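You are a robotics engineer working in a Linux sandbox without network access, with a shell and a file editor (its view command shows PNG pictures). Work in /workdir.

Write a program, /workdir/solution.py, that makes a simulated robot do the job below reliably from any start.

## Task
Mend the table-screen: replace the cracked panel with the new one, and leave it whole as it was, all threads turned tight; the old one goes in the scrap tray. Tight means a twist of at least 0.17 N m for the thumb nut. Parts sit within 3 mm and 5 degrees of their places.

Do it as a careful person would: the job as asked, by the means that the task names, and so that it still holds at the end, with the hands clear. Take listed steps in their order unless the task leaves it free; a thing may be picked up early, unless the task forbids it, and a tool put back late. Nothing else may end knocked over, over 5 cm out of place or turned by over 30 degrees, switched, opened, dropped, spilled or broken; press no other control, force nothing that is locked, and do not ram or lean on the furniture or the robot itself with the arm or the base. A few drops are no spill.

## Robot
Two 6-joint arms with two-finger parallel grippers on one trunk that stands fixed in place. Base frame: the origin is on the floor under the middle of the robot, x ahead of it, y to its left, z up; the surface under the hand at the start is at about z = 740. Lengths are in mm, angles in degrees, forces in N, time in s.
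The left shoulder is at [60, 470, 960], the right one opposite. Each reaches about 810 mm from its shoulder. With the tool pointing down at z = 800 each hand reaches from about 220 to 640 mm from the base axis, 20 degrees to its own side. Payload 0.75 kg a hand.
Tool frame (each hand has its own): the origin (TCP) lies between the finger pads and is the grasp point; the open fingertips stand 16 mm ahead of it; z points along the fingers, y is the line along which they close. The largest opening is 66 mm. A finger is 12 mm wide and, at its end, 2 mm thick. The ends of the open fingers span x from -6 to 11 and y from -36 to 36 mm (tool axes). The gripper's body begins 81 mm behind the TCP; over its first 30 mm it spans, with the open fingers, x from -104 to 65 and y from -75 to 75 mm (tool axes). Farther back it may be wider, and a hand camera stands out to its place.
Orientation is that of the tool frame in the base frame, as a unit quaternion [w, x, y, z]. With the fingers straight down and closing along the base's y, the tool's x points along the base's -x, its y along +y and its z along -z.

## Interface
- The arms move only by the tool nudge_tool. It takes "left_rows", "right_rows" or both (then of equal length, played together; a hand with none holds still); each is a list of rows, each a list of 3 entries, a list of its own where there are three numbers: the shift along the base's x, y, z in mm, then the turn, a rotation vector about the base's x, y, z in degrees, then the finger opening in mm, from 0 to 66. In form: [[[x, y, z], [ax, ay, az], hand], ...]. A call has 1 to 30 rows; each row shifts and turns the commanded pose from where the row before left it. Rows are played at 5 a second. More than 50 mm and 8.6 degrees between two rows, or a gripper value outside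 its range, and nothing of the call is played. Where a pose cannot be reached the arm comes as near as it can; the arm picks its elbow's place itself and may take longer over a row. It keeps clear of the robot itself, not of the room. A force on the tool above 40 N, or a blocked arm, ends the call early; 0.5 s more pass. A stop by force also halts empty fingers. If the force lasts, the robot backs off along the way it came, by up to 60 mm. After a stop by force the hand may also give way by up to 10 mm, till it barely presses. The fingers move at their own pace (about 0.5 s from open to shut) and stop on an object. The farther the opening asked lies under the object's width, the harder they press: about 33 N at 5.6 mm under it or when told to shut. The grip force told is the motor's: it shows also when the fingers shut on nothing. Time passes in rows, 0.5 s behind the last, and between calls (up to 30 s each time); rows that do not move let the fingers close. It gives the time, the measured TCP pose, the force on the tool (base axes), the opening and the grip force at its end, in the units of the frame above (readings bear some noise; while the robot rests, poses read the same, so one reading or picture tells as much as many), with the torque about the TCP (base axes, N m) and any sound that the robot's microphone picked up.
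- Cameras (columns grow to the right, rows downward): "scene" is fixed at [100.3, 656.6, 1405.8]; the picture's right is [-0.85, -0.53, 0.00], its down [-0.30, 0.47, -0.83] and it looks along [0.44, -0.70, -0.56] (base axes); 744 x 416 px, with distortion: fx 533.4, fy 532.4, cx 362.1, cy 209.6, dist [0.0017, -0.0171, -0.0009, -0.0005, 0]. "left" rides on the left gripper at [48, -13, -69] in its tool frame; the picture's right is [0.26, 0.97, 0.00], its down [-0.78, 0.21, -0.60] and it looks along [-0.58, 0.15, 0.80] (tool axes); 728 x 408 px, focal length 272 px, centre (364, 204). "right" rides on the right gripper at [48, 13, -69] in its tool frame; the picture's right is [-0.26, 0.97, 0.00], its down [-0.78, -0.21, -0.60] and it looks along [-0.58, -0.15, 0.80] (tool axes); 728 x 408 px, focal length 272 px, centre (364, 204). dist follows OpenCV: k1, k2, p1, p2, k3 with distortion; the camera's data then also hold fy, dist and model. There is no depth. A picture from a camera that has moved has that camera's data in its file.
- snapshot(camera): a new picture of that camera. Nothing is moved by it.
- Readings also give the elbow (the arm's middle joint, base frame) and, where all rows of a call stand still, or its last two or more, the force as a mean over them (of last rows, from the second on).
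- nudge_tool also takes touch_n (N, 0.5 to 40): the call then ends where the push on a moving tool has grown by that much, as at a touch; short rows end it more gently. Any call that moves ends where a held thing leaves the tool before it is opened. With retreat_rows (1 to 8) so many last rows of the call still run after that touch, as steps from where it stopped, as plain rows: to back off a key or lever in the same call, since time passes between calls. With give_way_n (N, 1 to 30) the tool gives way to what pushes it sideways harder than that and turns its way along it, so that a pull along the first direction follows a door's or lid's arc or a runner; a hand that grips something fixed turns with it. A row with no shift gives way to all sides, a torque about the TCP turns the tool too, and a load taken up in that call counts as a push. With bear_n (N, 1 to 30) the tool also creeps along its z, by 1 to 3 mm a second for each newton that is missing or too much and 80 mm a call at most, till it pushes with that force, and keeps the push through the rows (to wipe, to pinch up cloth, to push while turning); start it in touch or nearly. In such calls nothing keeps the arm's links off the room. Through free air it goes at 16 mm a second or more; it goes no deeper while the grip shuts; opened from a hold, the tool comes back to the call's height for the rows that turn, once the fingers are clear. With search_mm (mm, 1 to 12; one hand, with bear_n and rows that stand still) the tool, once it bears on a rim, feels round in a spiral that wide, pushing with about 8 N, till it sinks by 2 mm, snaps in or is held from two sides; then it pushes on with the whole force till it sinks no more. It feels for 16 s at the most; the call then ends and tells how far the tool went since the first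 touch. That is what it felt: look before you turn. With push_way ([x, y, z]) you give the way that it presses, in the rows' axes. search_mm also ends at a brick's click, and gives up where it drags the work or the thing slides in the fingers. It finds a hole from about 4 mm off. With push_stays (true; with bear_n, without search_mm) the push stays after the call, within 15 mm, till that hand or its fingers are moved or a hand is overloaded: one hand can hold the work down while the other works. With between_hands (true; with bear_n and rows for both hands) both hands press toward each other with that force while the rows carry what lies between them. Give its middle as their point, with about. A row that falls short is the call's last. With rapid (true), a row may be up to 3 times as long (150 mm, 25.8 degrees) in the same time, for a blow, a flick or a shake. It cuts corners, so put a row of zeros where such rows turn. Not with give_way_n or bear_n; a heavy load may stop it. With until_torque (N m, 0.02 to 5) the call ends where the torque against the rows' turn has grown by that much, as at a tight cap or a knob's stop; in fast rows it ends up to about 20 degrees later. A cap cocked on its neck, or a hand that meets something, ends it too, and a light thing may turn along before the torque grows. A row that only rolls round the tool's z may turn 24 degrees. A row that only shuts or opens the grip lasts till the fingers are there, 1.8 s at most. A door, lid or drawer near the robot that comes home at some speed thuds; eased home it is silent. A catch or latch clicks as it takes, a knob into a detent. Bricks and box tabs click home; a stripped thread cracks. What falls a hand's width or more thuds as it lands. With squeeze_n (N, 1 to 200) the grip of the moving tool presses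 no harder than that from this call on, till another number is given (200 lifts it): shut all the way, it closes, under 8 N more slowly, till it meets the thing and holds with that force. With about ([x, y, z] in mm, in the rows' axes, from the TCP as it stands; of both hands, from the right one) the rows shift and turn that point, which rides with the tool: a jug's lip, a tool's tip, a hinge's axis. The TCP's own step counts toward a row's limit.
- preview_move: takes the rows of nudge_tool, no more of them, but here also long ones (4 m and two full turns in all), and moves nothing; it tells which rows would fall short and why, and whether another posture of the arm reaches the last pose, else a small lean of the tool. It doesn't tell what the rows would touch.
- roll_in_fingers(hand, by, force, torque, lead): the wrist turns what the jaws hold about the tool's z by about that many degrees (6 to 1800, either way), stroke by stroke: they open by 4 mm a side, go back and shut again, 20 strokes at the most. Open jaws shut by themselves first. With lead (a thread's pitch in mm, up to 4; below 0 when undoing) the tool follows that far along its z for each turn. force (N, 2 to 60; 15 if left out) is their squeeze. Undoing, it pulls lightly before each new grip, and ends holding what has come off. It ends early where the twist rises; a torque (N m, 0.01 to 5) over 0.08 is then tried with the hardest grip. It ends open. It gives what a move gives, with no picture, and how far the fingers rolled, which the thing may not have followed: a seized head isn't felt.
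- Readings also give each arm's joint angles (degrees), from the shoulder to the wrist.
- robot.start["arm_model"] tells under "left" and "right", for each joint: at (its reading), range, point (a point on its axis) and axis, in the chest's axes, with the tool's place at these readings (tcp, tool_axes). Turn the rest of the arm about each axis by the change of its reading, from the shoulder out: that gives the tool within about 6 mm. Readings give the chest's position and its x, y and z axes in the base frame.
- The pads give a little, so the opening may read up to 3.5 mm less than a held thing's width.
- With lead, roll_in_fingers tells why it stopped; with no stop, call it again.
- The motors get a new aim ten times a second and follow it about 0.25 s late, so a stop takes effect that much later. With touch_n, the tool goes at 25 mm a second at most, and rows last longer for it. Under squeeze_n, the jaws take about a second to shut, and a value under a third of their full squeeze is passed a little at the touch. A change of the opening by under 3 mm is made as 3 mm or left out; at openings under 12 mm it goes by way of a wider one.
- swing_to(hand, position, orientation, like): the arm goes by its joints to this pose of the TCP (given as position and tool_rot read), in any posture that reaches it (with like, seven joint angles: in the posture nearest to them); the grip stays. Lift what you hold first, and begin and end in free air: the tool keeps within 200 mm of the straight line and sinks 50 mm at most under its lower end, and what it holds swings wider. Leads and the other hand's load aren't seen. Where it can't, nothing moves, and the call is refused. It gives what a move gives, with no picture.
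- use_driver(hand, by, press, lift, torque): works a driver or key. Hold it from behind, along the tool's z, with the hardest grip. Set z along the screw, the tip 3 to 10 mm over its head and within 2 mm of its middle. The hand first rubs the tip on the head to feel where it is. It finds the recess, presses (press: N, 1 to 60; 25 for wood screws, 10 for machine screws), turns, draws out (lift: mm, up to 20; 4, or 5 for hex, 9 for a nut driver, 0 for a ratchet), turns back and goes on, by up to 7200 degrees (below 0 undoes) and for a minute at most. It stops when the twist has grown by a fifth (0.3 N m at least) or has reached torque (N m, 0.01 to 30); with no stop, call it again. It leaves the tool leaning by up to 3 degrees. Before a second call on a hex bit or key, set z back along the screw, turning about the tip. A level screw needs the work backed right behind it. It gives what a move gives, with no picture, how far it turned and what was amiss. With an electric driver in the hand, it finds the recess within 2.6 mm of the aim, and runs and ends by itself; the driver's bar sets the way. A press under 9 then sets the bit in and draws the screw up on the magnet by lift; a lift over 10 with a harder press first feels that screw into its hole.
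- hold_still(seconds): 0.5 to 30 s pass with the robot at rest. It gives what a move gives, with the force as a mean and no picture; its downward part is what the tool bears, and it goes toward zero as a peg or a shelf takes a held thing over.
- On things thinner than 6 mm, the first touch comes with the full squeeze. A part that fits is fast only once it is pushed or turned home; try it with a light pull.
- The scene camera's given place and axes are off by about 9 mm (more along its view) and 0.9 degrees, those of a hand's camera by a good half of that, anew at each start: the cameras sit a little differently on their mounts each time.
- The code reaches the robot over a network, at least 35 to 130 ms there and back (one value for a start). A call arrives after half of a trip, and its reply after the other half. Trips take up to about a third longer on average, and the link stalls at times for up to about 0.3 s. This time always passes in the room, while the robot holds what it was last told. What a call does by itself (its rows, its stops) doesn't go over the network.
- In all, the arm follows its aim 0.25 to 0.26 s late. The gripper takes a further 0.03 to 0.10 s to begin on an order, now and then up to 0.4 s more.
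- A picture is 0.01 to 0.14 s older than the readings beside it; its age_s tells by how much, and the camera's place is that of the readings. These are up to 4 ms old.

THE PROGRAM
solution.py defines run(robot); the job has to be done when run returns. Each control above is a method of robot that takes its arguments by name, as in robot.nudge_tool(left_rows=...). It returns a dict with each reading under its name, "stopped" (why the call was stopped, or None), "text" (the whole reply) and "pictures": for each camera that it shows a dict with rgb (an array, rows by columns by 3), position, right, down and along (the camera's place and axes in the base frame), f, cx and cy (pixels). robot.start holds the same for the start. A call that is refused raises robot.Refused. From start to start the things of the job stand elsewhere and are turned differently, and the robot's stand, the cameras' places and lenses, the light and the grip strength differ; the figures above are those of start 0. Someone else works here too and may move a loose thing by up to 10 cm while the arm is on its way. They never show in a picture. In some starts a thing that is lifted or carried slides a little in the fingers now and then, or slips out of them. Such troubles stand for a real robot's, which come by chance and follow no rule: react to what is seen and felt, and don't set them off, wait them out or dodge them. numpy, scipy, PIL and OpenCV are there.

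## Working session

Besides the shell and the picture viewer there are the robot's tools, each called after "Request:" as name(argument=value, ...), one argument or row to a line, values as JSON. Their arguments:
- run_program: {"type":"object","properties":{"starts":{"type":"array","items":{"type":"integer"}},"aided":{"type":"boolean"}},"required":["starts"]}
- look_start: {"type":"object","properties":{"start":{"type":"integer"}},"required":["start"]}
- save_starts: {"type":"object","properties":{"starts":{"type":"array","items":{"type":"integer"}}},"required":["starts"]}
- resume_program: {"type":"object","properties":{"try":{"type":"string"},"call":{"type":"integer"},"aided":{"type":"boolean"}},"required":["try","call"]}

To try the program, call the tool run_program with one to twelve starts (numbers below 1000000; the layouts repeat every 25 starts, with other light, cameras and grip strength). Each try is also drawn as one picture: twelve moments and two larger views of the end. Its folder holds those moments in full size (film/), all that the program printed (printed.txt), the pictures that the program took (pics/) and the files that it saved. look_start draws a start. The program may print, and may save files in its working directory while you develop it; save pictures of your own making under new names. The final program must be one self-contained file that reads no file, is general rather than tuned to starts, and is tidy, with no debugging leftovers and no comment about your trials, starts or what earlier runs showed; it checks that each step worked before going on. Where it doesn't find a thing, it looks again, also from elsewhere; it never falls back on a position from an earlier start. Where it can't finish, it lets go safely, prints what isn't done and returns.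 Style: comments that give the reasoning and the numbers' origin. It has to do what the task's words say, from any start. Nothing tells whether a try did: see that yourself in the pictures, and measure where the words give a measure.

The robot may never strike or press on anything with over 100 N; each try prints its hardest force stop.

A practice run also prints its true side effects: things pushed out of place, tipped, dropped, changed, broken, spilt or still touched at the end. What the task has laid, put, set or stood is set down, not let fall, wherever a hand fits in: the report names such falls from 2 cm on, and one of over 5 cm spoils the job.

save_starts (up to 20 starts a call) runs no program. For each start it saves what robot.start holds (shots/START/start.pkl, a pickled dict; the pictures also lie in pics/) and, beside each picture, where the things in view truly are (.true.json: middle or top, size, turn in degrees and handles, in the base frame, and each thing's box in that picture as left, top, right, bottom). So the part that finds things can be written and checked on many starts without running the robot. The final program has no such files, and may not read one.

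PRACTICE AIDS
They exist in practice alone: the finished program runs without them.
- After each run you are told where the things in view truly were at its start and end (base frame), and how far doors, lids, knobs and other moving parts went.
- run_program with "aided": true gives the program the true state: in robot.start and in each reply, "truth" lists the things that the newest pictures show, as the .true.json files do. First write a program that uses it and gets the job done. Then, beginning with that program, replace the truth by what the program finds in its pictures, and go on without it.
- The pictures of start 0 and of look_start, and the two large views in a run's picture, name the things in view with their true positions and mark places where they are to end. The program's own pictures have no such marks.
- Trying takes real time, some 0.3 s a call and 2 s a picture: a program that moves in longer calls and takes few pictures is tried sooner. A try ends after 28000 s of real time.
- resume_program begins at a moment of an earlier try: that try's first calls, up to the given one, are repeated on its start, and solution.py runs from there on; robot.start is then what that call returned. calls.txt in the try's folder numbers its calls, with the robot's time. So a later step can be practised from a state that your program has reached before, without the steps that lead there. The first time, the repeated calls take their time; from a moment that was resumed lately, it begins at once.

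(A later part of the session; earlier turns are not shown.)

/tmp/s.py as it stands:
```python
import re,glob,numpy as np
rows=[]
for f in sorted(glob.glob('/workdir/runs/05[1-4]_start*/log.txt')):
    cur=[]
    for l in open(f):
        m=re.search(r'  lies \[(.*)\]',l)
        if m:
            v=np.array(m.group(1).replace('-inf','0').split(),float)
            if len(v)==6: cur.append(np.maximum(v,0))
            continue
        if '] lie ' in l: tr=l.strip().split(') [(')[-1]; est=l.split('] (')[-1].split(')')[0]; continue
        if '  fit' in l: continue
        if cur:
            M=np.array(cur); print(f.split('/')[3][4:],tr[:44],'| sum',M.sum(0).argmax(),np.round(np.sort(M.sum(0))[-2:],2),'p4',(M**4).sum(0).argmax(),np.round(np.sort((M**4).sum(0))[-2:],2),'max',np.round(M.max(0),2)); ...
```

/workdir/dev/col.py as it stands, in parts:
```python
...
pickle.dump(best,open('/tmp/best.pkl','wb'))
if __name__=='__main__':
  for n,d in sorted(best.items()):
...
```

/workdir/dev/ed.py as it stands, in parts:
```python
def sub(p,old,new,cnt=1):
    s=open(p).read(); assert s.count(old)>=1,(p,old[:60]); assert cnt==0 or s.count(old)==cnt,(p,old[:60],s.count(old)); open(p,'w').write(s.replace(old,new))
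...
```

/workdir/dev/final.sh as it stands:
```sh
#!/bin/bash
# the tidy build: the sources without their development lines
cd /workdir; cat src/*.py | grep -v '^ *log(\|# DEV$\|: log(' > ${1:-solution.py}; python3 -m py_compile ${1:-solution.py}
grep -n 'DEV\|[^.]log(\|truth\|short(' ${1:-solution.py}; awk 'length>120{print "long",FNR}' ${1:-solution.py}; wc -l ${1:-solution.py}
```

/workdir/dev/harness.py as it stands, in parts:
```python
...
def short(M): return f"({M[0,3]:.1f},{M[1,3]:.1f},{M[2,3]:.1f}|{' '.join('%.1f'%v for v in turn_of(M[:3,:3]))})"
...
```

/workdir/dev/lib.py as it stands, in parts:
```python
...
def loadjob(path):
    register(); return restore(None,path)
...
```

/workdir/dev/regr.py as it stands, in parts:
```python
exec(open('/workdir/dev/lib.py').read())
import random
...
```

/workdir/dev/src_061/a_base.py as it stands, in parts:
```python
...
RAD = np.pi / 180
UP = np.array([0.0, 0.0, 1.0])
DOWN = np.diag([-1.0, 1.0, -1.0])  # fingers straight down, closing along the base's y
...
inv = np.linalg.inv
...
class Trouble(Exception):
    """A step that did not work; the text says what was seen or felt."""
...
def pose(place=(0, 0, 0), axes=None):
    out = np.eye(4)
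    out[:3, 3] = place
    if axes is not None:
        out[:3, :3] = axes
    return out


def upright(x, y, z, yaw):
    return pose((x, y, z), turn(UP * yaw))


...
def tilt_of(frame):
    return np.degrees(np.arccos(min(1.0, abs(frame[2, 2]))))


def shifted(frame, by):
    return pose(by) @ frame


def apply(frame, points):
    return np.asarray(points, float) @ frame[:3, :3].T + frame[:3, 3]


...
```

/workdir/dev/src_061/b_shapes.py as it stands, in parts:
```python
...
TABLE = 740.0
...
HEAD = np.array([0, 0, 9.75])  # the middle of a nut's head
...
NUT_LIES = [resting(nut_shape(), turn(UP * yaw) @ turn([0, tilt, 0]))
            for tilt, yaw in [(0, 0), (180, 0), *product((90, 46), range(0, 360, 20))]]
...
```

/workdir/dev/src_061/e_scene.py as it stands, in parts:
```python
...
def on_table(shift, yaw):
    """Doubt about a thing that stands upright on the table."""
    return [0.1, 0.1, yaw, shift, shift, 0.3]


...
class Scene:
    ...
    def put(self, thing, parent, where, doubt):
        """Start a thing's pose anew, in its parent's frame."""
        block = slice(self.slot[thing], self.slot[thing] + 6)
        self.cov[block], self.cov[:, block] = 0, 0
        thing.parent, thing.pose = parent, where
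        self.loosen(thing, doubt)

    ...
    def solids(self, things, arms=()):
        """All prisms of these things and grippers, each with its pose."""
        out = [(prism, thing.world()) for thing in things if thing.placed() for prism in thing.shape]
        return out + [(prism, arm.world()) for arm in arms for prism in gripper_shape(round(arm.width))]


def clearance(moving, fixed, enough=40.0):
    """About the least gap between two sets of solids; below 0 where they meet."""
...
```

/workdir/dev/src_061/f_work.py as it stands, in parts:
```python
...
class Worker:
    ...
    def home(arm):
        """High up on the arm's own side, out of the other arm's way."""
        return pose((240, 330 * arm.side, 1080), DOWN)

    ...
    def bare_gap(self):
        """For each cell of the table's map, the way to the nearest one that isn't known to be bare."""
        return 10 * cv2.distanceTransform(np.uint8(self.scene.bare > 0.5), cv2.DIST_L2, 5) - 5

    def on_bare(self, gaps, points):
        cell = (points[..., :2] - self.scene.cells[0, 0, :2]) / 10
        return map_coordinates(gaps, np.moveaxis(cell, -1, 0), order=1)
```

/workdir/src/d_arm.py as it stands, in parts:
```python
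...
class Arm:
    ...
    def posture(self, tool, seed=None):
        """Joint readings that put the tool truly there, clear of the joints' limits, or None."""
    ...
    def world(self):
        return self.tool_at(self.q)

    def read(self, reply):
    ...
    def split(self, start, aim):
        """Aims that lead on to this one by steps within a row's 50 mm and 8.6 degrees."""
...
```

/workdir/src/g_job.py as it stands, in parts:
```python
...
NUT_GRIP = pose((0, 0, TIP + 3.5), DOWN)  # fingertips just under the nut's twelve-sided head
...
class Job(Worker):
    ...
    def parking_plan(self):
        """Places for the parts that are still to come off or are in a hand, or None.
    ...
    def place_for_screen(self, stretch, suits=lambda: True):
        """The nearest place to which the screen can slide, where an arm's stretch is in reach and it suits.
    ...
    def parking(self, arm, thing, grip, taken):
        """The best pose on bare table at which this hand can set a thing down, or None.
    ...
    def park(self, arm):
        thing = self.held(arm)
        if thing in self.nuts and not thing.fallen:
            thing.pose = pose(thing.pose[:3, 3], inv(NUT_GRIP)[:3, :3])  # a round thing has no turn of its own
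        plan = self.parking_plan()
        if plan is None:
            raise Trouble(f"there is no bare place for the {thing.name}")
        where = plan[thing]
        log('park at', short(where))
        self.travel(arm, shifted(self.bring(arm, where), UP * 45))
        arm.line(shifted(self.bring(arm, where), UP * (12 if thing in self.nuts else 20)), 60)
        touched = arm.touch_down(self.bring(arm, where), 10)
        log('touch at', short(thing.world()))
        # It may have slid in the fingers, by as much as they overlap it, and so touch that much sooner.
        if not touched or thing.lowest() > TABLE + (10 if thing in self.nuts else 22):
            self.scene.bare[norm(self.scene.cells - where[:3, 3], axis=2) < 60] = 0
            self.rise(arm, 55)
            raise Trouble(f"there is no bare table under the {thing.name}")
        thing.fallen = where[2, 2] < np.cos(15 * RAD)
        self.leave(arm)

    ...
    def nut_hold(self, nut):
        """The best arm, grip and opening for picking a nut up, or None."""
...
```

```bash
cd /workdir; sed -n '700,$p' src/g_job.py; cat dev/lib.py
```

```text
            else:
                raise Trouble(f"the {thing.name} doesn't go in")
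            for swing in (0, 0, 1.5, -1.5, 2.7, -2.7):
                arm.line(over(entry - 6, tilt, outside, 0, swing), 10, learn=False)
                arm.line(over(entry - 10, 0, 0.8 * outside, 0, swing), 6, learn=False)
                if heights(1).max() < entry - 5:
                    break
            else:
                arm.line(over(entry + 10), 20)
                raise Trouble(f"the {thing.name} goes in at one end only")
        for height in (entry / 2, -2, -8, -16):
            arm.line(over(min(height, self.miss(thing, seat)[5])), 30, learn=False)
            left = heights(2).max()
            if left < 2:
                break
        arm.relax()
        if left > 15:
            raise Trouble(f"the {thing.name} sticks half way in")
        arm.grip(RAIL_OPEN)
        self.scene.put(thing, stand, shifted(seat, UP * left / 2), [0.5 + left / 4, 0.3, 0.3, 0.4, 0.6, 2 + left / 2])
        self.rise(arm, 50)
        self.see(helper, stand)
        log('free', self.miss(thing, seat))

    # -- nuts, going on --

    def nut_hold(self, nut):
        """The best arm, grip and opening for picking a nut up, or None."""
        arms = [self.nut_arm(nut), self.other(self.nut_arm(nut))]
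        places = [nut.world(), shifted(nut.world(), UP * 60)]
        for grips, opening in product(nut_grips(nut), (RAIL_OPEN, NUT_OPEN)):
            with suppress(Trouble):
                return *self.choose(nut, grips, places, opening, arms), opening
        return None

    def fetch_nut(self, nut):
        """Pick a nut up, straight from above if it stands upright and in the open.

        Else it is taken with the hand leaning one way and parked with it leaning the other way,
        which turns it by up to 80 degrees each time.
        """
        self.locate(self.nut_arm(nut), nut, 220)
        if nut.fallen:
            self.study(nut, 150)
        hold = self.nut_hold(nut)
        if hold is None and not (self.seated(self.new) and self.seated(self.rail)):
            # A nut that has fallen beside the new panel is in the open once that has left its holder.
            self.put_off.add(nut)
            return
        self.put_off.discard(nut)
        arm, grip, opening = hold or self.make_room(nut, lambda: self.nut_hold(nut))
        log('grip', arm.name, opening, short(nut.world() @ grip), 'off', np.degrees(np.arccos(-grip[2, 2])))
        self.reach_round(arm, nut, grip, opening, (45, 20))
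        self.clasp(arm, nut, (NUT_HIGH, NUT_WIDE) if nut.fallen else NUT_WIDE)
        # The pads turn it square to themselves: they lie on its rim, or else on its faces.
        axis = grip[2, :3] * ([0, 1, 0] if arm.width < 19 and abs(grip[2, 1]) > 0.1 else [1, 0, 1])
        head = apply(inv(arm.world()) @ nut.world(), HEAD) * [1, 0, 1]
        axes = DOWN @ Rotation.align_vectors([DOWN @ axis], [UP])[0].as_matrix()
        self.scene.put(nut, arm, pose(head, axes) @ pose(-HEAD), [1, 1, 1, 1, 1, 1])
        nut.fallen = grip[2, 2] > -0.999
        self.rise(arm, 40)

    def start_nut(self, arm):
        """Slip the held nut over the tip of its stud, and give it a first turn under light pressure."""
        nut, stand = self.held(arm), self.stand

        def over(height):
            place = apply(stand.world() @ self.seats[nut], UP * (height - RAIL_TOP))
            return self.bring(arm, upright(*place, yaw_of(nut.world())))

        self.make_way(arm)
        self.travel(arm, self.over_stud(nut))
        self.scene.unsettle(stand, 2, 1)
        self.scene.unsettle(nut, 2.5, 3)
        self.see(arm, nut, stand)
        arm.roll(-arm.spin * STROKE)
        self.see(arm, nut, stand)
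        for _ in range(6):
            arm.settle(over(STUD_TOP + 4), 0.8, 2)
            self.see(arm, nut, stand)
            log('hover', self.miss(nut, self.seats[nut]))
            arm.settle(over(STUD_TOP + 4), 0.5, 4)
            log('settled', self.miss(nut, self.seats[nut]))
            arm.line(over(NUT_FREE - 5), 12, learn=False, ease=False)
            log('lowered', self.miss(nut, self.seats[nut]))
            self.scene.loosen(stand, on_table(0.7, 0.5))
            self.scene.loosen(nut, [1, 1, 0, 0.3, 0.3, 1])
            self.see(arm, nut, stand)
            log('seen', self.miss(nut, self.seats[nut]))
            if self.nut_height(nut) < STUD_TOP - 3:
                break
        else:
            raise Trouble(f"the {nut.name} doesn't go onto its stud")
        self.scene.put(nut, stand, shifted(self.seats[nut], UP * (NUT_FREE - RAIL_TOP)), [0.1, 0.1, 0.1, 0.3, 0.3, 2])
        arm.roll(arm.spin * STROKE)
        arm.relax()
        self.run_down(arm, nut, NUT_FREE - 2.5)
        self.back_off(arm, 25)

    def run_down(self, arm, nut, height):
        """Spin a nut down to this height with a light grip. The hand ends open and wound back."""
        for count in range(12):
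            self.wind_back(arm, nut, arm.spin)
            log('stroke', count, '%.2f' % self.nut_height(nut), short(self.stand.world()))
            if self.nut_height(nut) < height:
                return
            # If three strokes haven't brought it down, it is pressed into its thread once more.
            if count % 3 == 2 and self.nut_height(nut) > NUT_FREE - 1.2:
                self.clasp(arm, nut, NUT_WIDE)
                arm.line(shifted(arm.world(), -UP * 5), 20, learn=False, ease=False)
                arm.roll(arm.spin * STROKE)
                arm.relax()
            else:
                self.clasp(arm, nut, NUT_WIDE, 12)
                arm.roll(arm.spin * STROKE)
        raise Trouble(f"the {nut.name} doesn't take its thread")

    def tighten(self, nut):
        """Screw a nut down with the hand of its own side, while the other hand holds the screen.

        Left to itself, the light screen spins round on the table at 0.13 N m.
        """
        arm = self.arms[self.nuts.index(nut)]
        helper = self.other(arm)
        self.slide_screen(self.place_for_screen(lambda: arm.stretch(self.over_stud(nut))), [helper])
        self.reach_round(arm, nut, NUT_GRIP, NUT_OPEN, (22,))
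        self.run_down(arm, nut, RAIL_TOP + 1.7)
        for _ in range(5):
            if self.turn_home(arm, nut):
                break
            self.wind_back(arm, nut, arm.spin)
        else:
            raise Trouble(f"the {nut.name} doesn't get tight")
        arm.relax()
        arm.grip(NUT_OPEN)
        self.see(arm, nut)
        log('tight at', self.nut_height(nut))
        if self.nut_height(nut) > RAIL_TOP + 2:
            raise Trouble(f"the {nut.name} is tight before it is down")
        self.tight.add(nut)
        self.back_off(arm, 22)
        self.leave(helper)

    def turn_home(self, arm, nut):
        """One stroke, step by step, with a look at the twist after each. True if the nut got tight.

        Once the nut bears on the rail, the twist grows by up to 0.02 N m a degree.
        """
        self.clasp(arm, nut, NUT_WIDE)
        last, step = 0.0, 3.0
        while arm.spin * arm.aim[5] + step < STROKE:
            arm.roll(arm.aim[5] + arm.spin * step)
            twist = abs(arm.twist)
            if twist > 0.1: log('twist %.3f q7 %.1f w %.1f' % (arm.twist, arm.q[5], arm.width), truth('thumb nut'))
            if min(twist, last) > TIGHT - 0.03 and twist + last > 2 * TIGHT:
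                return True
            last, step = twist, np.clip((TIGHT - twist) / 0.022, 1.5, 2 * step)
        return False

    # -- the order of the work --

    def seated(self, thing):
        return thing.parent is self.stand and thing.placed() and abs(self.miss(thing, self.seats[thing])[5]) < 3

    def over_seat(self, thing):
        return norm(self.miss(thing, self.seats[thing])[3:5]) < 10

    def at_home(self):
        """The screen has to end within 50 mm and 30 degrees of its place; this keeps well inside."""
        away = between(self.screen_home, self.stand.world())
        return norm(away[3:]) < 20 and norm(away[:3]) < 10

    def next_step(self):
        """What is due now, judged by where the parts are: a method and its arguments, or None."""
        stand, rail, old, new = self.stand, self.rail, self.old, self.new
        if self.shaken:
            return self.recover,
        if any(arm.camera.table is None for arm in self.arms):
            return self.calibrate,
        if not self.surveyed:
            return self.survey,
        for arm in self.arms:
            thing = self.held(arm)
            if thing is old:
                return self.lay_in_tray, arm
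            if thing is new or (thing is rail and new.parent is stand and not rail.fallen):
                return self.set_in, arm
            if (thing in self.nuts and new.parent is rail.parent is stand and not thing.fallen
                    and arm.stretch(self.over_stud(thing)) < REACH + 3):
                return self.start_nut, arm
            if thing is not None:
                return self.park, arm
        for nut in self.nuts:
            if nut.fallen and nut not in self.put_off:
                return self.fetch_nut, nut
        if self.strain() > REACH - 1:
            return self.draw_near,
        if old.parent is stand:
            for nut in self.nuts:
                if nut.parent is stand:
                    return (self.draw_near,) if self.parking_plan() is None else (self.unscrew, nut)
            return (self.lift_rail,) if rail.parent is stand else (self.pull_old,)
        for thing in (new, rail):
            if not self.seated(thing):
                return self.fetch, thing
        for nut in self.nuts:
            if nut.parent is not stand:
                return self.fetch_nut, nut
        # The nut that is nearer to its own arm comes first: the screen may have to slide for the other.
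        for arm, nut in sorted(zip(self.arms, self.nuts), key=lambda pair: pair[0].stretch(self.over_stud(pair[1]))):
            if nut not in self.tight:
                return self.tighten, nut
        return None if self.at_home() else (self.move_screen, self.screen_home)

    def recover(self):
        """After a trouble: stop pushing, open the empty hands, and see how things stand now."""
        scene, stand, slipped = self.scene, self.stand, None
        self.shaken = False
        for arm in self.arms:
            thing = self.held(arm)
            arm.relax()
            if thing is stand:
                with suppress(Trouble):
                    self.leave(arm)
            elif thing is not None and arm.width < 1.5:
                slipped, over_seat = thing, self.over_seat(thing)
                below = upright(*thing.world()[:2, 3], TABLE, yaw_of(thing.world())) @ thing.rest
                scene.put(thing, None, None if thing is self.old else below, on_table(30, 30))
                thing.fallen = bool(thing.lies)
            if self.held(arm) is None:
                arm.grip(RAIL_OPEN)
        if not self.surveyed:
            return
        arm = next(arm for arm in self.by_nearness(stand.world()[:3, 3]) if self.held(arm) is None)
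        scene.unsettle(stand, 5, 5)
        self.locate(arm, stand)
        if slipped is not None and over_seat:
            # It may have slid back down its studs or grooves.
            elsewhere = slipped.pose
            scene.put(slipped, stand, self.seats[slipped], [0.3, 0.3, 0.3, 0.4, 0.4, 4])
            if scene.look(arm, stand) and scene.shares[slipped] > SURE:
                slipped.fallen = False
                return
            scene.put(slipped, None, elsewhere, on_table(30, 30))
        if slipped is not None and slipped.fallen:
            self.search(slipped)

    # -- the end --

    def let_go(self, arm):
        """Put away what the hand still holds, or at least lower it onto whatever is under it."""
        thing = self.held(arm)
        if thing not in (None, self.stand) and not self.over_seat(thing):
            with suppress(Trouble):
                (self.lay_in_tray if thing in (self.old, self.new) else self.park)(arm)
        if self.held(arm) is not None:
            with suppress(Trouble):
                arm.touch_down(shifted(arm.world(), UP * (TABLE - thing.lowest())), 5)
            arm.grip(RAIL_OPEN)
            self.scene.hand_over(thing, None, on_table(3, 3))
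            self.back_off(arm, 50)

    def undone(self):
        checks = {"the cracked panel isn't in the scrap tray": self.old.parent is self.tray and self.scrapped,
                  "the new panel isn't in the screen": self.seated(self.new),
                  "the rail isn't on the screen": self.seated(self.rail),
                  "the screen isn't at its place": not self.surveyed or self.at_home()}
        checks.update({f"the {nut.name} isn't tightened": nut in self.tight for nut in self.nuts})
        return [text for text, done in checks.items() if not done]


def run(robot):
    job = Job(robot)
    # The job has some 22 steps. Each trouble costs two more, and each regrasp of a fallen nut too.
    troubles = 0
    for _ in range(70):
        try:
            step = job.next_step()
            if step is None:
                break
            begin_step(job, step)  # DEV
            step[0](*step[1:])
        except Exception as trouble:  # whatever it was, the job goes on or ends with the hands clear
            print(f"Trouble: {trouble}")
            note_trouble(job, trouble)  # DEV
            job.shaken, troubles = True, troubles + 1
            if troubles == 12:
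                break
    for finish, arm in product((job.let_go, job.retire), job.arms):
        with suppress(Exception):
            finish(arm)
    print("Not done: " + "; ".join(job.undone()) if job.undone() else "The screen is mended.")
import sys,glob,pickle,types
exec(''.join(open(f).read() for f in sorted(glob.glob('/workdir/src/*.py')))+open('/workdir/dev/harness.py').read(),globals())
class Fake:
    def __init__(s,n): s.start=pickle.load(open(f'/workdir/shots/{n}/start.pkl','rb')); s.Refused=Exception
def loadfit(path):
    class U(pickle.Unpickler):
        def find_class(s,m,n): return globals()[n] if n in globals() and not m.startswith(('numpy','scipy','builtins')) else super().find_class(m,n)
    sc,ai,ti,png=U(open(path,'rb')).load(); arm=sc.arms[ai]; DEV['rec']=sc.robot
    if not hasattr(arm.camera,'table'): arm.camera.table=ref_of(int(path.split('start')[1].split('/')[0]),arm.name)
    [setattr(t,'shape',holder_shape()) for t in sc.things if t.name=='holder']
    return sc,arm,Shot(arm.camera,cv2.imdecode(png,1),arm.width),[sc.things[k] for k in ti]

@lru_cache
def ref_of(n,name): return Arm(Fake(n),name).camera.table
def loadjob(path):
    register(); return restore(None,path)
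import json,os
@lru_cache
def table_of(d,name):
    n=int(d.split('start')[1]); ks=(0,3,5) if name=='left' else (0,10,12)
    if not os.path.exists(f'{d}/pics/{ks[2]:03d}_{name}.png') or not os.path.exists(f'{d}/pics/{ks[1]:03d}_{name}.png'): d=pickle.load(open('/tmp/best.pkl','rb'))[n]
    shots=[]
    for k in ks:
        j=json.load(open(f'{d}/pics/{k:03d}_{name}.json')); rgb=cv2.imread(f'{d}/pics/{k:03d}_{name}.png')[...,::-1]
        shots.append((rgb,pose(j['position'],Rotation.from_matrix(np.c_[j['right'],j['down'],j['along']]).as_matrix())))
    cam=Camera(dict(j,rgb=rgb),shots[-1][1]); cam.learn_table(shots); return cam.table
def loadfit2(path):
    sc,arm,shot,things=loadfit(path); arm.camera.table=table_of(os.path.dirname(os.path.abspath(path)),arm.name)
    return sc,arm,Shot(arm.camera,np.uint8(shot.rgb),arm.width),things
```

```bash
cd /workdir; cat dev/ed.py; ls runs/*/ck_*.pkl | awk -F/ '{print $2}' | sort | uniq -c | tail -60; nproc; cat dev/drops.txt | head -20; cat dev/plantest3.py
```

```text
def sub(p,old,new,cnt=1):
    s=open(p).read(); assert s.count(old)>=1,(p,old[:60]); assert cnt==0 or s.count(old)==cnt,(p,old[:60],s.count(old)); open(p,'w').write(s.replace(old,new))
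def span(p,a,b,new):
    s=open(p).read(); i=s.index(a); j=s.index(b,i) if b else len(s); open(p,'w').write(s[:i]+new+s[j:])
B,C,A,S,W,J=['/workdir/src/%s.py'%n for n in('b_shapes','c_camera','d_arm','e_scene','f_work','g_job')]
      3 041_start16
     21 042_start19
     71 042_start20
     38 042_start21
     23 042_start22
      1 043_start19
     25 044_start1
     22 044_start16
     25 044_start19
     25 044_start2
     22 044_start20
     21 044_start21
     23 044_start22
     25 044_start23
     21 044_start24
     24 044_start3
     33 044_start4
     22 044_start6
     38 045_start101
     31 045_start103
     33 045_start104
     16 045_start105
     21 045_start107
     21 045_start109
     19 045_start110
     29 045_start111
     21 045_start112
     19 045_start115
     37 045_start120
     24 045_start122
      9 053_start125
     37 053_start126
      9 053_start128
     14 053_start130
      9 053_start131
     22 053_start134
      8 053_start135
     13 053_start137
      8 053_start140
      9 053_start142
      8 053_start145
      9 053_start147
     17 054_start150
     20 054_start151
     25 054_start153
     18 054_start155
     28 054_start156
     17 054_start159
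     18 054_start160
     16 054_start162
     20 054_start165
     20 054_start167
     27 054_start170
     21 054_start172
      3 055_start170
     16 057_start402
     22 057_start406
     19 057_start407
     19 058_start402
      8 059_start402
2
exec(open('/workdir/dev/plantest.py').read().split("if __name__")[0])
DEV['plan']=True
for n in map(int,sys.argv[1:]):
    job=setup(n); sc=job.scene; t0=time.time(); h=job.stand.pose; out=[n,tuple(h[:2,3].round().astype(int).tolist())]
    try:
        job.stand.pose=job.place_for_screen(lambda: job.strain() < REACH - 8 and job.parking_plan() is not None); out+=[(job.stand.pose-h)[:2,3].round()]
        for t,p in job.parking_plan().items(): sc.put(t,None,p,[1]*6)
        where=job.old.world(); arms=job.by_nearness(job.tray.world()[:3,3])[:1]
        arm,grip=job.choose(job.old,PANEL_GRIPS,[where,shifted(where,UP*132)],PANEL_OPEN,arms)
        arm.q=arm.posture(shifted(where,UP*132)@grip); arm.width=5; sc.put(job.old,arm,inv(grip),[1]*6); t0=time.time()
        m=job.scrap_old(arm); out+=[arm.name,round(tilt_of(grip)),m[:2],m[2][0,0].round(),m[3]]
    except Exception as e: out+=[repr(e)]
    print(*out,f'{time.time()-t0:.1f}s',flush=True)
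```

```bash
cd /workdir; ls runs/061_start428 runs/045_start103 | head -60; grep -n "" runs/061_start428/calls.txt | tail -75 | cut -c1-170
```

```text
runs/045_start103:
L0014_01l.jpg
L0014_01l.pkl
L0016_02l.jpg
L0016_02l.pkl
L0018_03l.jpg
L0018_03l.pkl
L0021_04r.jpg
L0021_04r.pkl
L0023_05r.jpg
L0023_05r.pkl
L0025_06r.jpg
L0025_06r.pkl
L0028_07l.jpg
L0028_07l.pkl
L0031_08r.jpg
L0031_08r.pkl
L0034_09r.jpg
L0034_09r.pkl
L0038_10r.jpg
L0038_10r.pkl
L0043_11r.jpg
L0043_11r.pkl
L0046_12l.jpg
L0046_12l.pkl
L0049_13l.jpg
L0049_13l.pkl
L0056_14l.jpg
L0056_14l.pkl
L0063_15l.jpg
L0063_15l.pkl
L0068_16l.jpg
L0068_16l.pkl
L0074_17l.jpg
L0074_17l.pkl
L0082_18l.jpg
L0082_18l.pkl
L0090_19l.jpg
L0090_19l.pkl
L0097_20l.jpg
L0097_20l.pkl
L0102_21l.jpg
L0102_21l.pkl
L0110_22l.jpg
L0110_22l.pkl
L0121_23l.jpg
L0121_23l.pkl
L0125_24r.jpg
L0125_24r.pkl
L0128_25r.jpg
L0128_25r.pkl
L0133_26r.jpg
L0133_26r.pkl
L0140_27r.jpg
L0140_27r.pkl
L0145_28r.jpg
L0145_28r.pkl
L0152_29r.jpg
L0152_29r.pkl
L0157_30r.jpg
138:138 348.1 s snapshot
139:139 366.4 s nudge_tool
140:140 366.5 s snapshot
141:141 381.4 s nudge_tool
142:142 381.5 s snapshot
143:143 403.4 s nudge_tool
144:144 404.2 s nudge_tool
145:145 412.8 s nudge_tool
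146:146 412.9 s snapshot
147:147 415.8 s nudge_tool
148:148 415.9 s snapshot
149:149 418.8 s nudge_tool
150:150 419.8 s nudge_tool
151:151 422.0 s nudge_tool
152:152 441.5 s nudge_tool
153:153 442.3 s nudge_tool
154:154 443.1 s nudge_tool
155:155 447.8 s nudge_tool
156:156 447.9 s snapshot
157:157 468.2 s nudge_tool
158:158 469.0 s nudge_tool
159:159 469.8 s nudge_tool
160:160 472.0 s nudge_tool
161:161 472.1 s snapshot
162:162 489.4 s nudge_tool
163:163 490.2 s nudge_tool
164:164 491.0 s nudge_tool
165:165 493.5 s nudge_tool
166:166 493.6 s snapshot
167:167 513.1 s nudge_tool
168:168 513.9 s nudge_tool
169:169 514.8 s nudge_tool
170:170 517.6 s nudge_tool
171:171 517.7 s snapshot
172:172 534.0 s nudge_tool
173:173 534.9 s nudge_tool
174:174 535.7 s nudge_tool
175:175 538.0 s nudge_tool
176:176 538.1 s snapshot
177:177 553.7 s nudge_tool
178:178 554.5 s nudge_tool
179:179 555.3 s nudge_tool
180:180 557.5 s nudge_tool
181:181 557.5 s snapshot
182:182 572.6 s nudge_tool
183:183 573.4 s nudge_tool
184:184 574.2 s nudge_tool
185:185 576.5 s nudge_tool
186:186 576.6 s snapshot
187:187 593.6 s nudge_tool
188:188 594.4 s nudge_tool
189:189 595.4 s nudge_tool
190:190 598.0 s nudge_tool
191:191 598.0 s snapshot
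192:192 615.2 s nudge_tool
193:193 616.0 s nudge_tool
194:194 616.8 s nudge_tool
195:195 619.4 s nudge_tool
196:196 619.6 s snapshot
197:197 639.4 s nudge_tool
198:198 640.2 s nudge_tool
199:199 640.9 s nudge_tool
200:200 643.4 s nudge_tool
201:201 643.5 s snapshot
202:202 674.7 s nudge_tool
203:203 676.7 s nudge_tool
204:204 678.7 s nudge_tool
205:205 680.8 s nudge_tool
206:206 682.9 s nudge_tool
207:207 684.9 s nudge_tool
208:208 686.9 s nudge_tool
209:209 687.9 s nudge_tool
210:210 690.3 s nudge_tool
211:211 695.0 s nudge_tool
212:212 702.7 s nudge_tool
```

```bash
cd /workdir; python3 - <<'E'
exec(open('dev/ed.py').read())
sub(J,'''        plan = self.parking_plan()
        if plan is None:
            raise Trouble(f"there is no bare place for the {thing.name}")
        where = plan[thing]
''','''        # Where the parts have no room together, this one is set down all the same: a fallen nut only
        # lies there till its next grip, and the screen slides aside before another part comes off.
        plan = self.parking_plan()
        where = plan[thing] if plan else self.parking(arm, thing, inv(thing.pose), [])
        if where is None:
            raise Trouble(f"there is no bare place for the {thing.name}")
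''')
E
cat > /tmp/t12.py <<'E'
exec(open('/workdir/dev/lib.py').read())
import time
log=lambda *a:None
def chain(job,nut):
    out=[]
    for it in range(7):
        for a in job.arms: a.q=a.posture(job.home(a))
        hold=job.nut_hold(nut)
        if hold is None: return out+['put off']
        arm,grip,op=hold
        w0=nut.world()
        axis = grip[2, :3] * ([0, 1, 0] if abs(grip[2, 1]) > 0.9 else [1, 0, 1])
        head = apply(inv(grip), HEAD) * [1, 0, 1]
        axes = DOWN @ Rotation.align_vectors([DOWN @ axis], [UP])[0].as_matrix()
        job.scene.put(nut,arm,pose(head,axes)@pose(-HEAD),[1]*6); arm.q=arm.posture(shifted(w0@grip,UP*40))
        nut.fallen=grip[2,2]>-0.999
        if not nut.fallen: nut.pose = pose(nut.pose[:3, 3], inv(NUT_GRIP)[:3, :3])
        plan=job.parking_plan()
        where=plan[nut] if plan else job.parking(arm,nut,inv(nut.pose),[])
        if where is None: return out+['NO PLACE']
        out.append((arm.name[0],'plan' if plan else 'alone',tuple(where[:2,3].round().astype(int).tolist()),round(tilt_of(where))))
        nut.fallen=where[2,2]<np.cos(15*RAD)
        t=np.degrees(np.arccos(np.clip(where[2,2],-1,1)))
        ax=where[:3,2]; hd=np.degrees(np.arctan2(ax[1],ax[0]))
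        k=min(range(len(NUT_LIES)),key=lambda k:abs(np.degrees(np.arccos(np.clip(NUT_LIES[k][2,2],-1,1)))-t)) if t>35 else 0
        lie=NUT_LIES[k]; h0=np.degrees(np.arctan2(lie[1,2],lie[0,2]))
        job.scene.put(nut,None,upright(*where[:2,3],TABLE,hd-h0)@lie,on_table(1,1))
        if not nut.fallen: break
    for a in job.arms: a.q=a.posture(job.home(a))
    p=job.parking_plan()
    if p is None:
        try: out.append(('slide',short(job.place_for_screen(job.strain, lambda: job.parking_plan() is not None))))
        except Trouble as e: out.append('NO SCREEN PLACE')
    else: out.append({k.name:tuple(v[:2,3].round().astype(int).tolist()) for k,v in p.items()})
    return out
if __name__=='__main__':
  print([round(np.degrees(np.arccos(np.clip(l[2,2],-1,1)))) for l in NUT_LIES])
  job=loadjob('runs/045_start103/ck_110.pkl'); st=job.stand
  st.pose=upright(428,-39,TABLE,-1)
  nut=job.nuts[0]
  job.scene.put(nut,None,upright(267,21,TABLE,0)@NUT_LIES[1],on_table(1,1)); nut.fallen=True
  t=time.process_time(); print(chain(job,nut),time.process_time()-t)
E
timeout 500 python3 /tmp/t12.py
```

```text
[0, 180, 90, 90, 90, 90, 90, 90, 90, 90, 90, 90, 90, 90, 90, 90, 90, 90, 90, 90, 46, 46, 46, 46, 46, 46, 46, 46, 46, 46, 46, 46, 46, 46, 46, 46, 46, 46]
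[('r', 'alone', (280, -92), 80), ('r', 'alone', (280, -42), 10), {'rail': (320, -80), 'right thumb nut': (270, -150)}] 29.324591501
```

```bash
cd /workdir; cat > /tmp/t13.py <<'E'
src=open('/tmp/t12.py').read().split("if __name__")[0]; exec(src)
rng=np.random.default_rng(int(sys.argv[1])); T0=time.time()
for d in sys.argv[2:]:
    cks=sorted(glob.glob(d+'/ck_*.pkl'),key=lambda p:int(p.split('_')[-1][:-4]))
    which=int(rng.integers(2))
    for ck in cks:
        try: job=loadjob(ck)
        except Exception as e: continue
        nut=job.nuts[which]
        if nut.parent in job.arms and job.old.parent is job.stand and not nut.fallen: break
    else: print(d,'none'); continue
    p=job.parking_plan()
    if p is None: print(d,'no plan'); continue
    others=job.scene.solids([t for t in job.scene.things if t is not nut])
    for _ in range(50):
        f=rng.uniform(0.3,1); xy=p[nut][:2,3]*f+(1-f)*nut.world()[:2,3]+rng.normal(0,25,2)
        w=upright(*xy,TABLE,rng.uniform(0,360))@NUT_LIES[[1,1,2,25][rng.integers(4)]]
        if clearance([(pr,w) for pr in nut.shape],others,10)>3 and job.on_bare(job.bare_gap(),w[None,:3,3])[0]>5: break
    job.scene.put(nut,None,w,on_table(1,1)); nut.fallen=True
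    t=time.process_time()
    try: r=chain(job,nut)
    except Exception as e: r=repr(e)
    print(d,which,short(w),r,round(time.process_time()-t),flush=True)
E
(timeout 330 python3 /tmp/t13.py 1 runs/045_start1{03,01,04,05,07,09,10,11,12,15,20,22} > /tmp/o1.txt 2>&1 &
timeout 330 python3 /tmp/t13.py 2 runs/044_start{1,2,3,4,6,16,19,20,21,22,23,24} > /tmp/o2.txt 2>&1 & wait); cat /tmp/o1.txt /tmp/o2.txt
```

```text
Traceback (most recent call last):
  File "/tmp/t13.py", line 4, in <module>
    cks=sorted(glob.glob(d+'/ck_*.pkl'),key=lambda p:int(p.split('_')[-1][:-4]))
  File "/tmp/t13.py", line 4, in <lambda>
    cks=sorted(glob.glob(d+'/ck_*.pkl'),key=lambda p:int(p.split('_')[-1][:-4]))
                                                     ~~~^^^^^^^^^^^^^^^^^^^^^^^
ValueError: invalid literal for int() with base 10: '185t'
Traceback (most recent call last):
  File "/tmp/t13.py", line 4, in <module>
    cks=sorted(glob.glob(d+'/ck_*.pkl'),key=lambda p:int(p.split('_')[-1][:-4]))
  File "/tmp/t13.py", line 4, in <lambda>
    cks=sorted(glob.glob(d+'/ck_*.pkl'),key=lambda p:int(p.split('_')[-1][:-4]))
                                                     ~~~^^^^^^^^^^^^^^^^^^^^^^^
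ValueError: invalid literal for int() with base 10: '262t'
```

```bash
cd /workdir; sed -i "s/\[:-4\]))/[:-4].rstrip('t')))/" /tmp/t13.py
(timeout 300 python3 /tmp/t13.py 1 runs/045_start1{03,01,04,05,07,09,10,11,12,15,20,22} > /tmp/o1.txt 2>&1 &
timeout 300 python3 /tmp/t13.py 2 runs/044_start{1,2,3,4,6,16,19,20,21,22,23,24} > /tmp/o2.txt 2>&1 & wait); cat /tmp/o1.txt /tmp/o2.txt
```

```text
runs/045_start103 0 (344.9,-8.5,752.2|-85.3 57.3 85.3) [('l', 'plan', (280, 255), 30), ('l', 'plan', (270, 260), 0), {'right thumb nut': (340, -120), 'rail': (290, -30)}] 29
runs/045_start101 1 (342.4,274.4,755.0|-15.6 179.3 0.0) [('l', 'plan', (350, 398), 80), ('l', 'plan', (362, 410), 10), {'rail': (320, 330)}] 23
runs/045_start104 1 (332.0,348.5,755.0|10.9 179.7 -0.0) [('l', 'plan', (375, 445), 80), ('l', 'plan', (371, 441), 10), {'rail': (490, 100)}] 11
runs/045_start105 none
runs/045_start107 1 (287.1,-8.0,755.0|-87.0 157.6 0.0) [('l', 'plan', (354, 410), 40), ('l', 'plan', (385, 435), 80), ('l', 'plan', (381, 441), 10), {'rail': (350, 390)}] 21
runs/045_start109 1 (350.6,-65.1,752.2|-119.5 15.3 119.5) [('r', 'plan', (330, -48), 90), 'NO PLACE'] 86
runs/045_start110 0 (335.4,63.4,755.0|-131.3 123.2 0.0) [('l', 'plan', (352, 350), 80), ('l', 'plan', (341, 351), 10), {'right thumb nut': (340, -90), 'rail': (300, 110)}] 24
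runs/045_start111 0 (247.6,-16.9,752.2|-60.0 74.8 60.0) ['put off'] 4
runs/044_start1 1 (322.5,329.6,755.0|-136.9 116.9 0.0) [('l', 'plan', (330, 468), 80), ('l', 'plan', (360, 462), 10), {'rail': (490, 100)}] 18
runs/044_start2 1 (290.1,5.2,745.7|7.6 45.6 -18.0) [('l', 'plan', (362, 442), 14), {'rail': (270, 10)}] 15
runs/044_start3 0 (371.6,20.9,755.0|-169.7 60.1 0.0) [('l', 'plan', (362, 270), 80), ('l', 'plan', (368, 272), 20), ('l', 'plan', (370, 280), 0), {'right thumb nut': (330, -120), 'rail': (280, -30)}] 32
runs/044_start4 0 (374.1,327.5,745.7|18.6 43.4 -43.8) [('l', 'plan', (374, 374), 34), ('l', 'plan', (370, 370), 0), {'right thumb nut': (370, 420), 'rail': (490, 110)}] 16
runs/044_start6 0 (335.2,88.0,745.7|-15.5 44.2 36.4) [('l', 'plan', (294, 234), 34), ('l', 'plan', (290, 240), 0), {'right thumb nut': (320, -120), 'rail': (320, 40)}] 28
runs/044_start16 0 (378.1,49.8,755.0|-113.1 140.0 0.0) [('l', 'plan', (290, -32), 80), ('r', 'plan', (290, 8), 10), {'right thumb nut': (340, -100), 'rail': (280, -180)}] 16
runs/044_start19 0 (294.6,171.0,755.0|172.5 51.3 -0.0) [('l', 'plan', (335, 435), 60), ('l', 'plan', (361, 441), 10), {'right thumb nut': (280, 120), 'rail': (280, -20)}] 34
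runs/044_start20 none
runs/044_start21 1 (310.5,253.8,752.2|126.1 2.6 -126.1) [('l', 'plan', (364, 494), 40), ('l', 'plan', (370, 480), 0), {'rail': (490, 100)}] 13
runs/044_start22 none
runs/044_start23 1 (362.2,-110.0,755.0|-144.3 107.6 0.0) [('r', 'plan', (290, -102), 80), ('r', 'plan', (290, -98), 10), {'rail': (330, -140)}] 8
runs/044_start24 0 (346.3,54.7,745.7|-41.3 32.5 97.3) [('l', 'plan', (310, 300), 0), {'right thumb nut': (340, -90), 'rail': (290, 110)}] 19
```

```bash
cd /workdir; dev/final.sh; diff solution.py dev/final_061.py; cp solution.py dev/final_062.py; rm -rf dev/src_062; cp -r src dev/src_062
```

```text
2526 solution.py
1947,1948d1946
<         # Where the parts have no room together, this one is set down all the same: a fallen nut only
<         # lies there till its next grip, and the screen slides aside before another part comes off.
1950,1951c1948
<         where = plan[thing] if plan else self.parking(arm, thing, inv(thing.pose), [])
<         if where is None:
---
>         if plan is None:
1952a1950
>         where = plan[thing]
```

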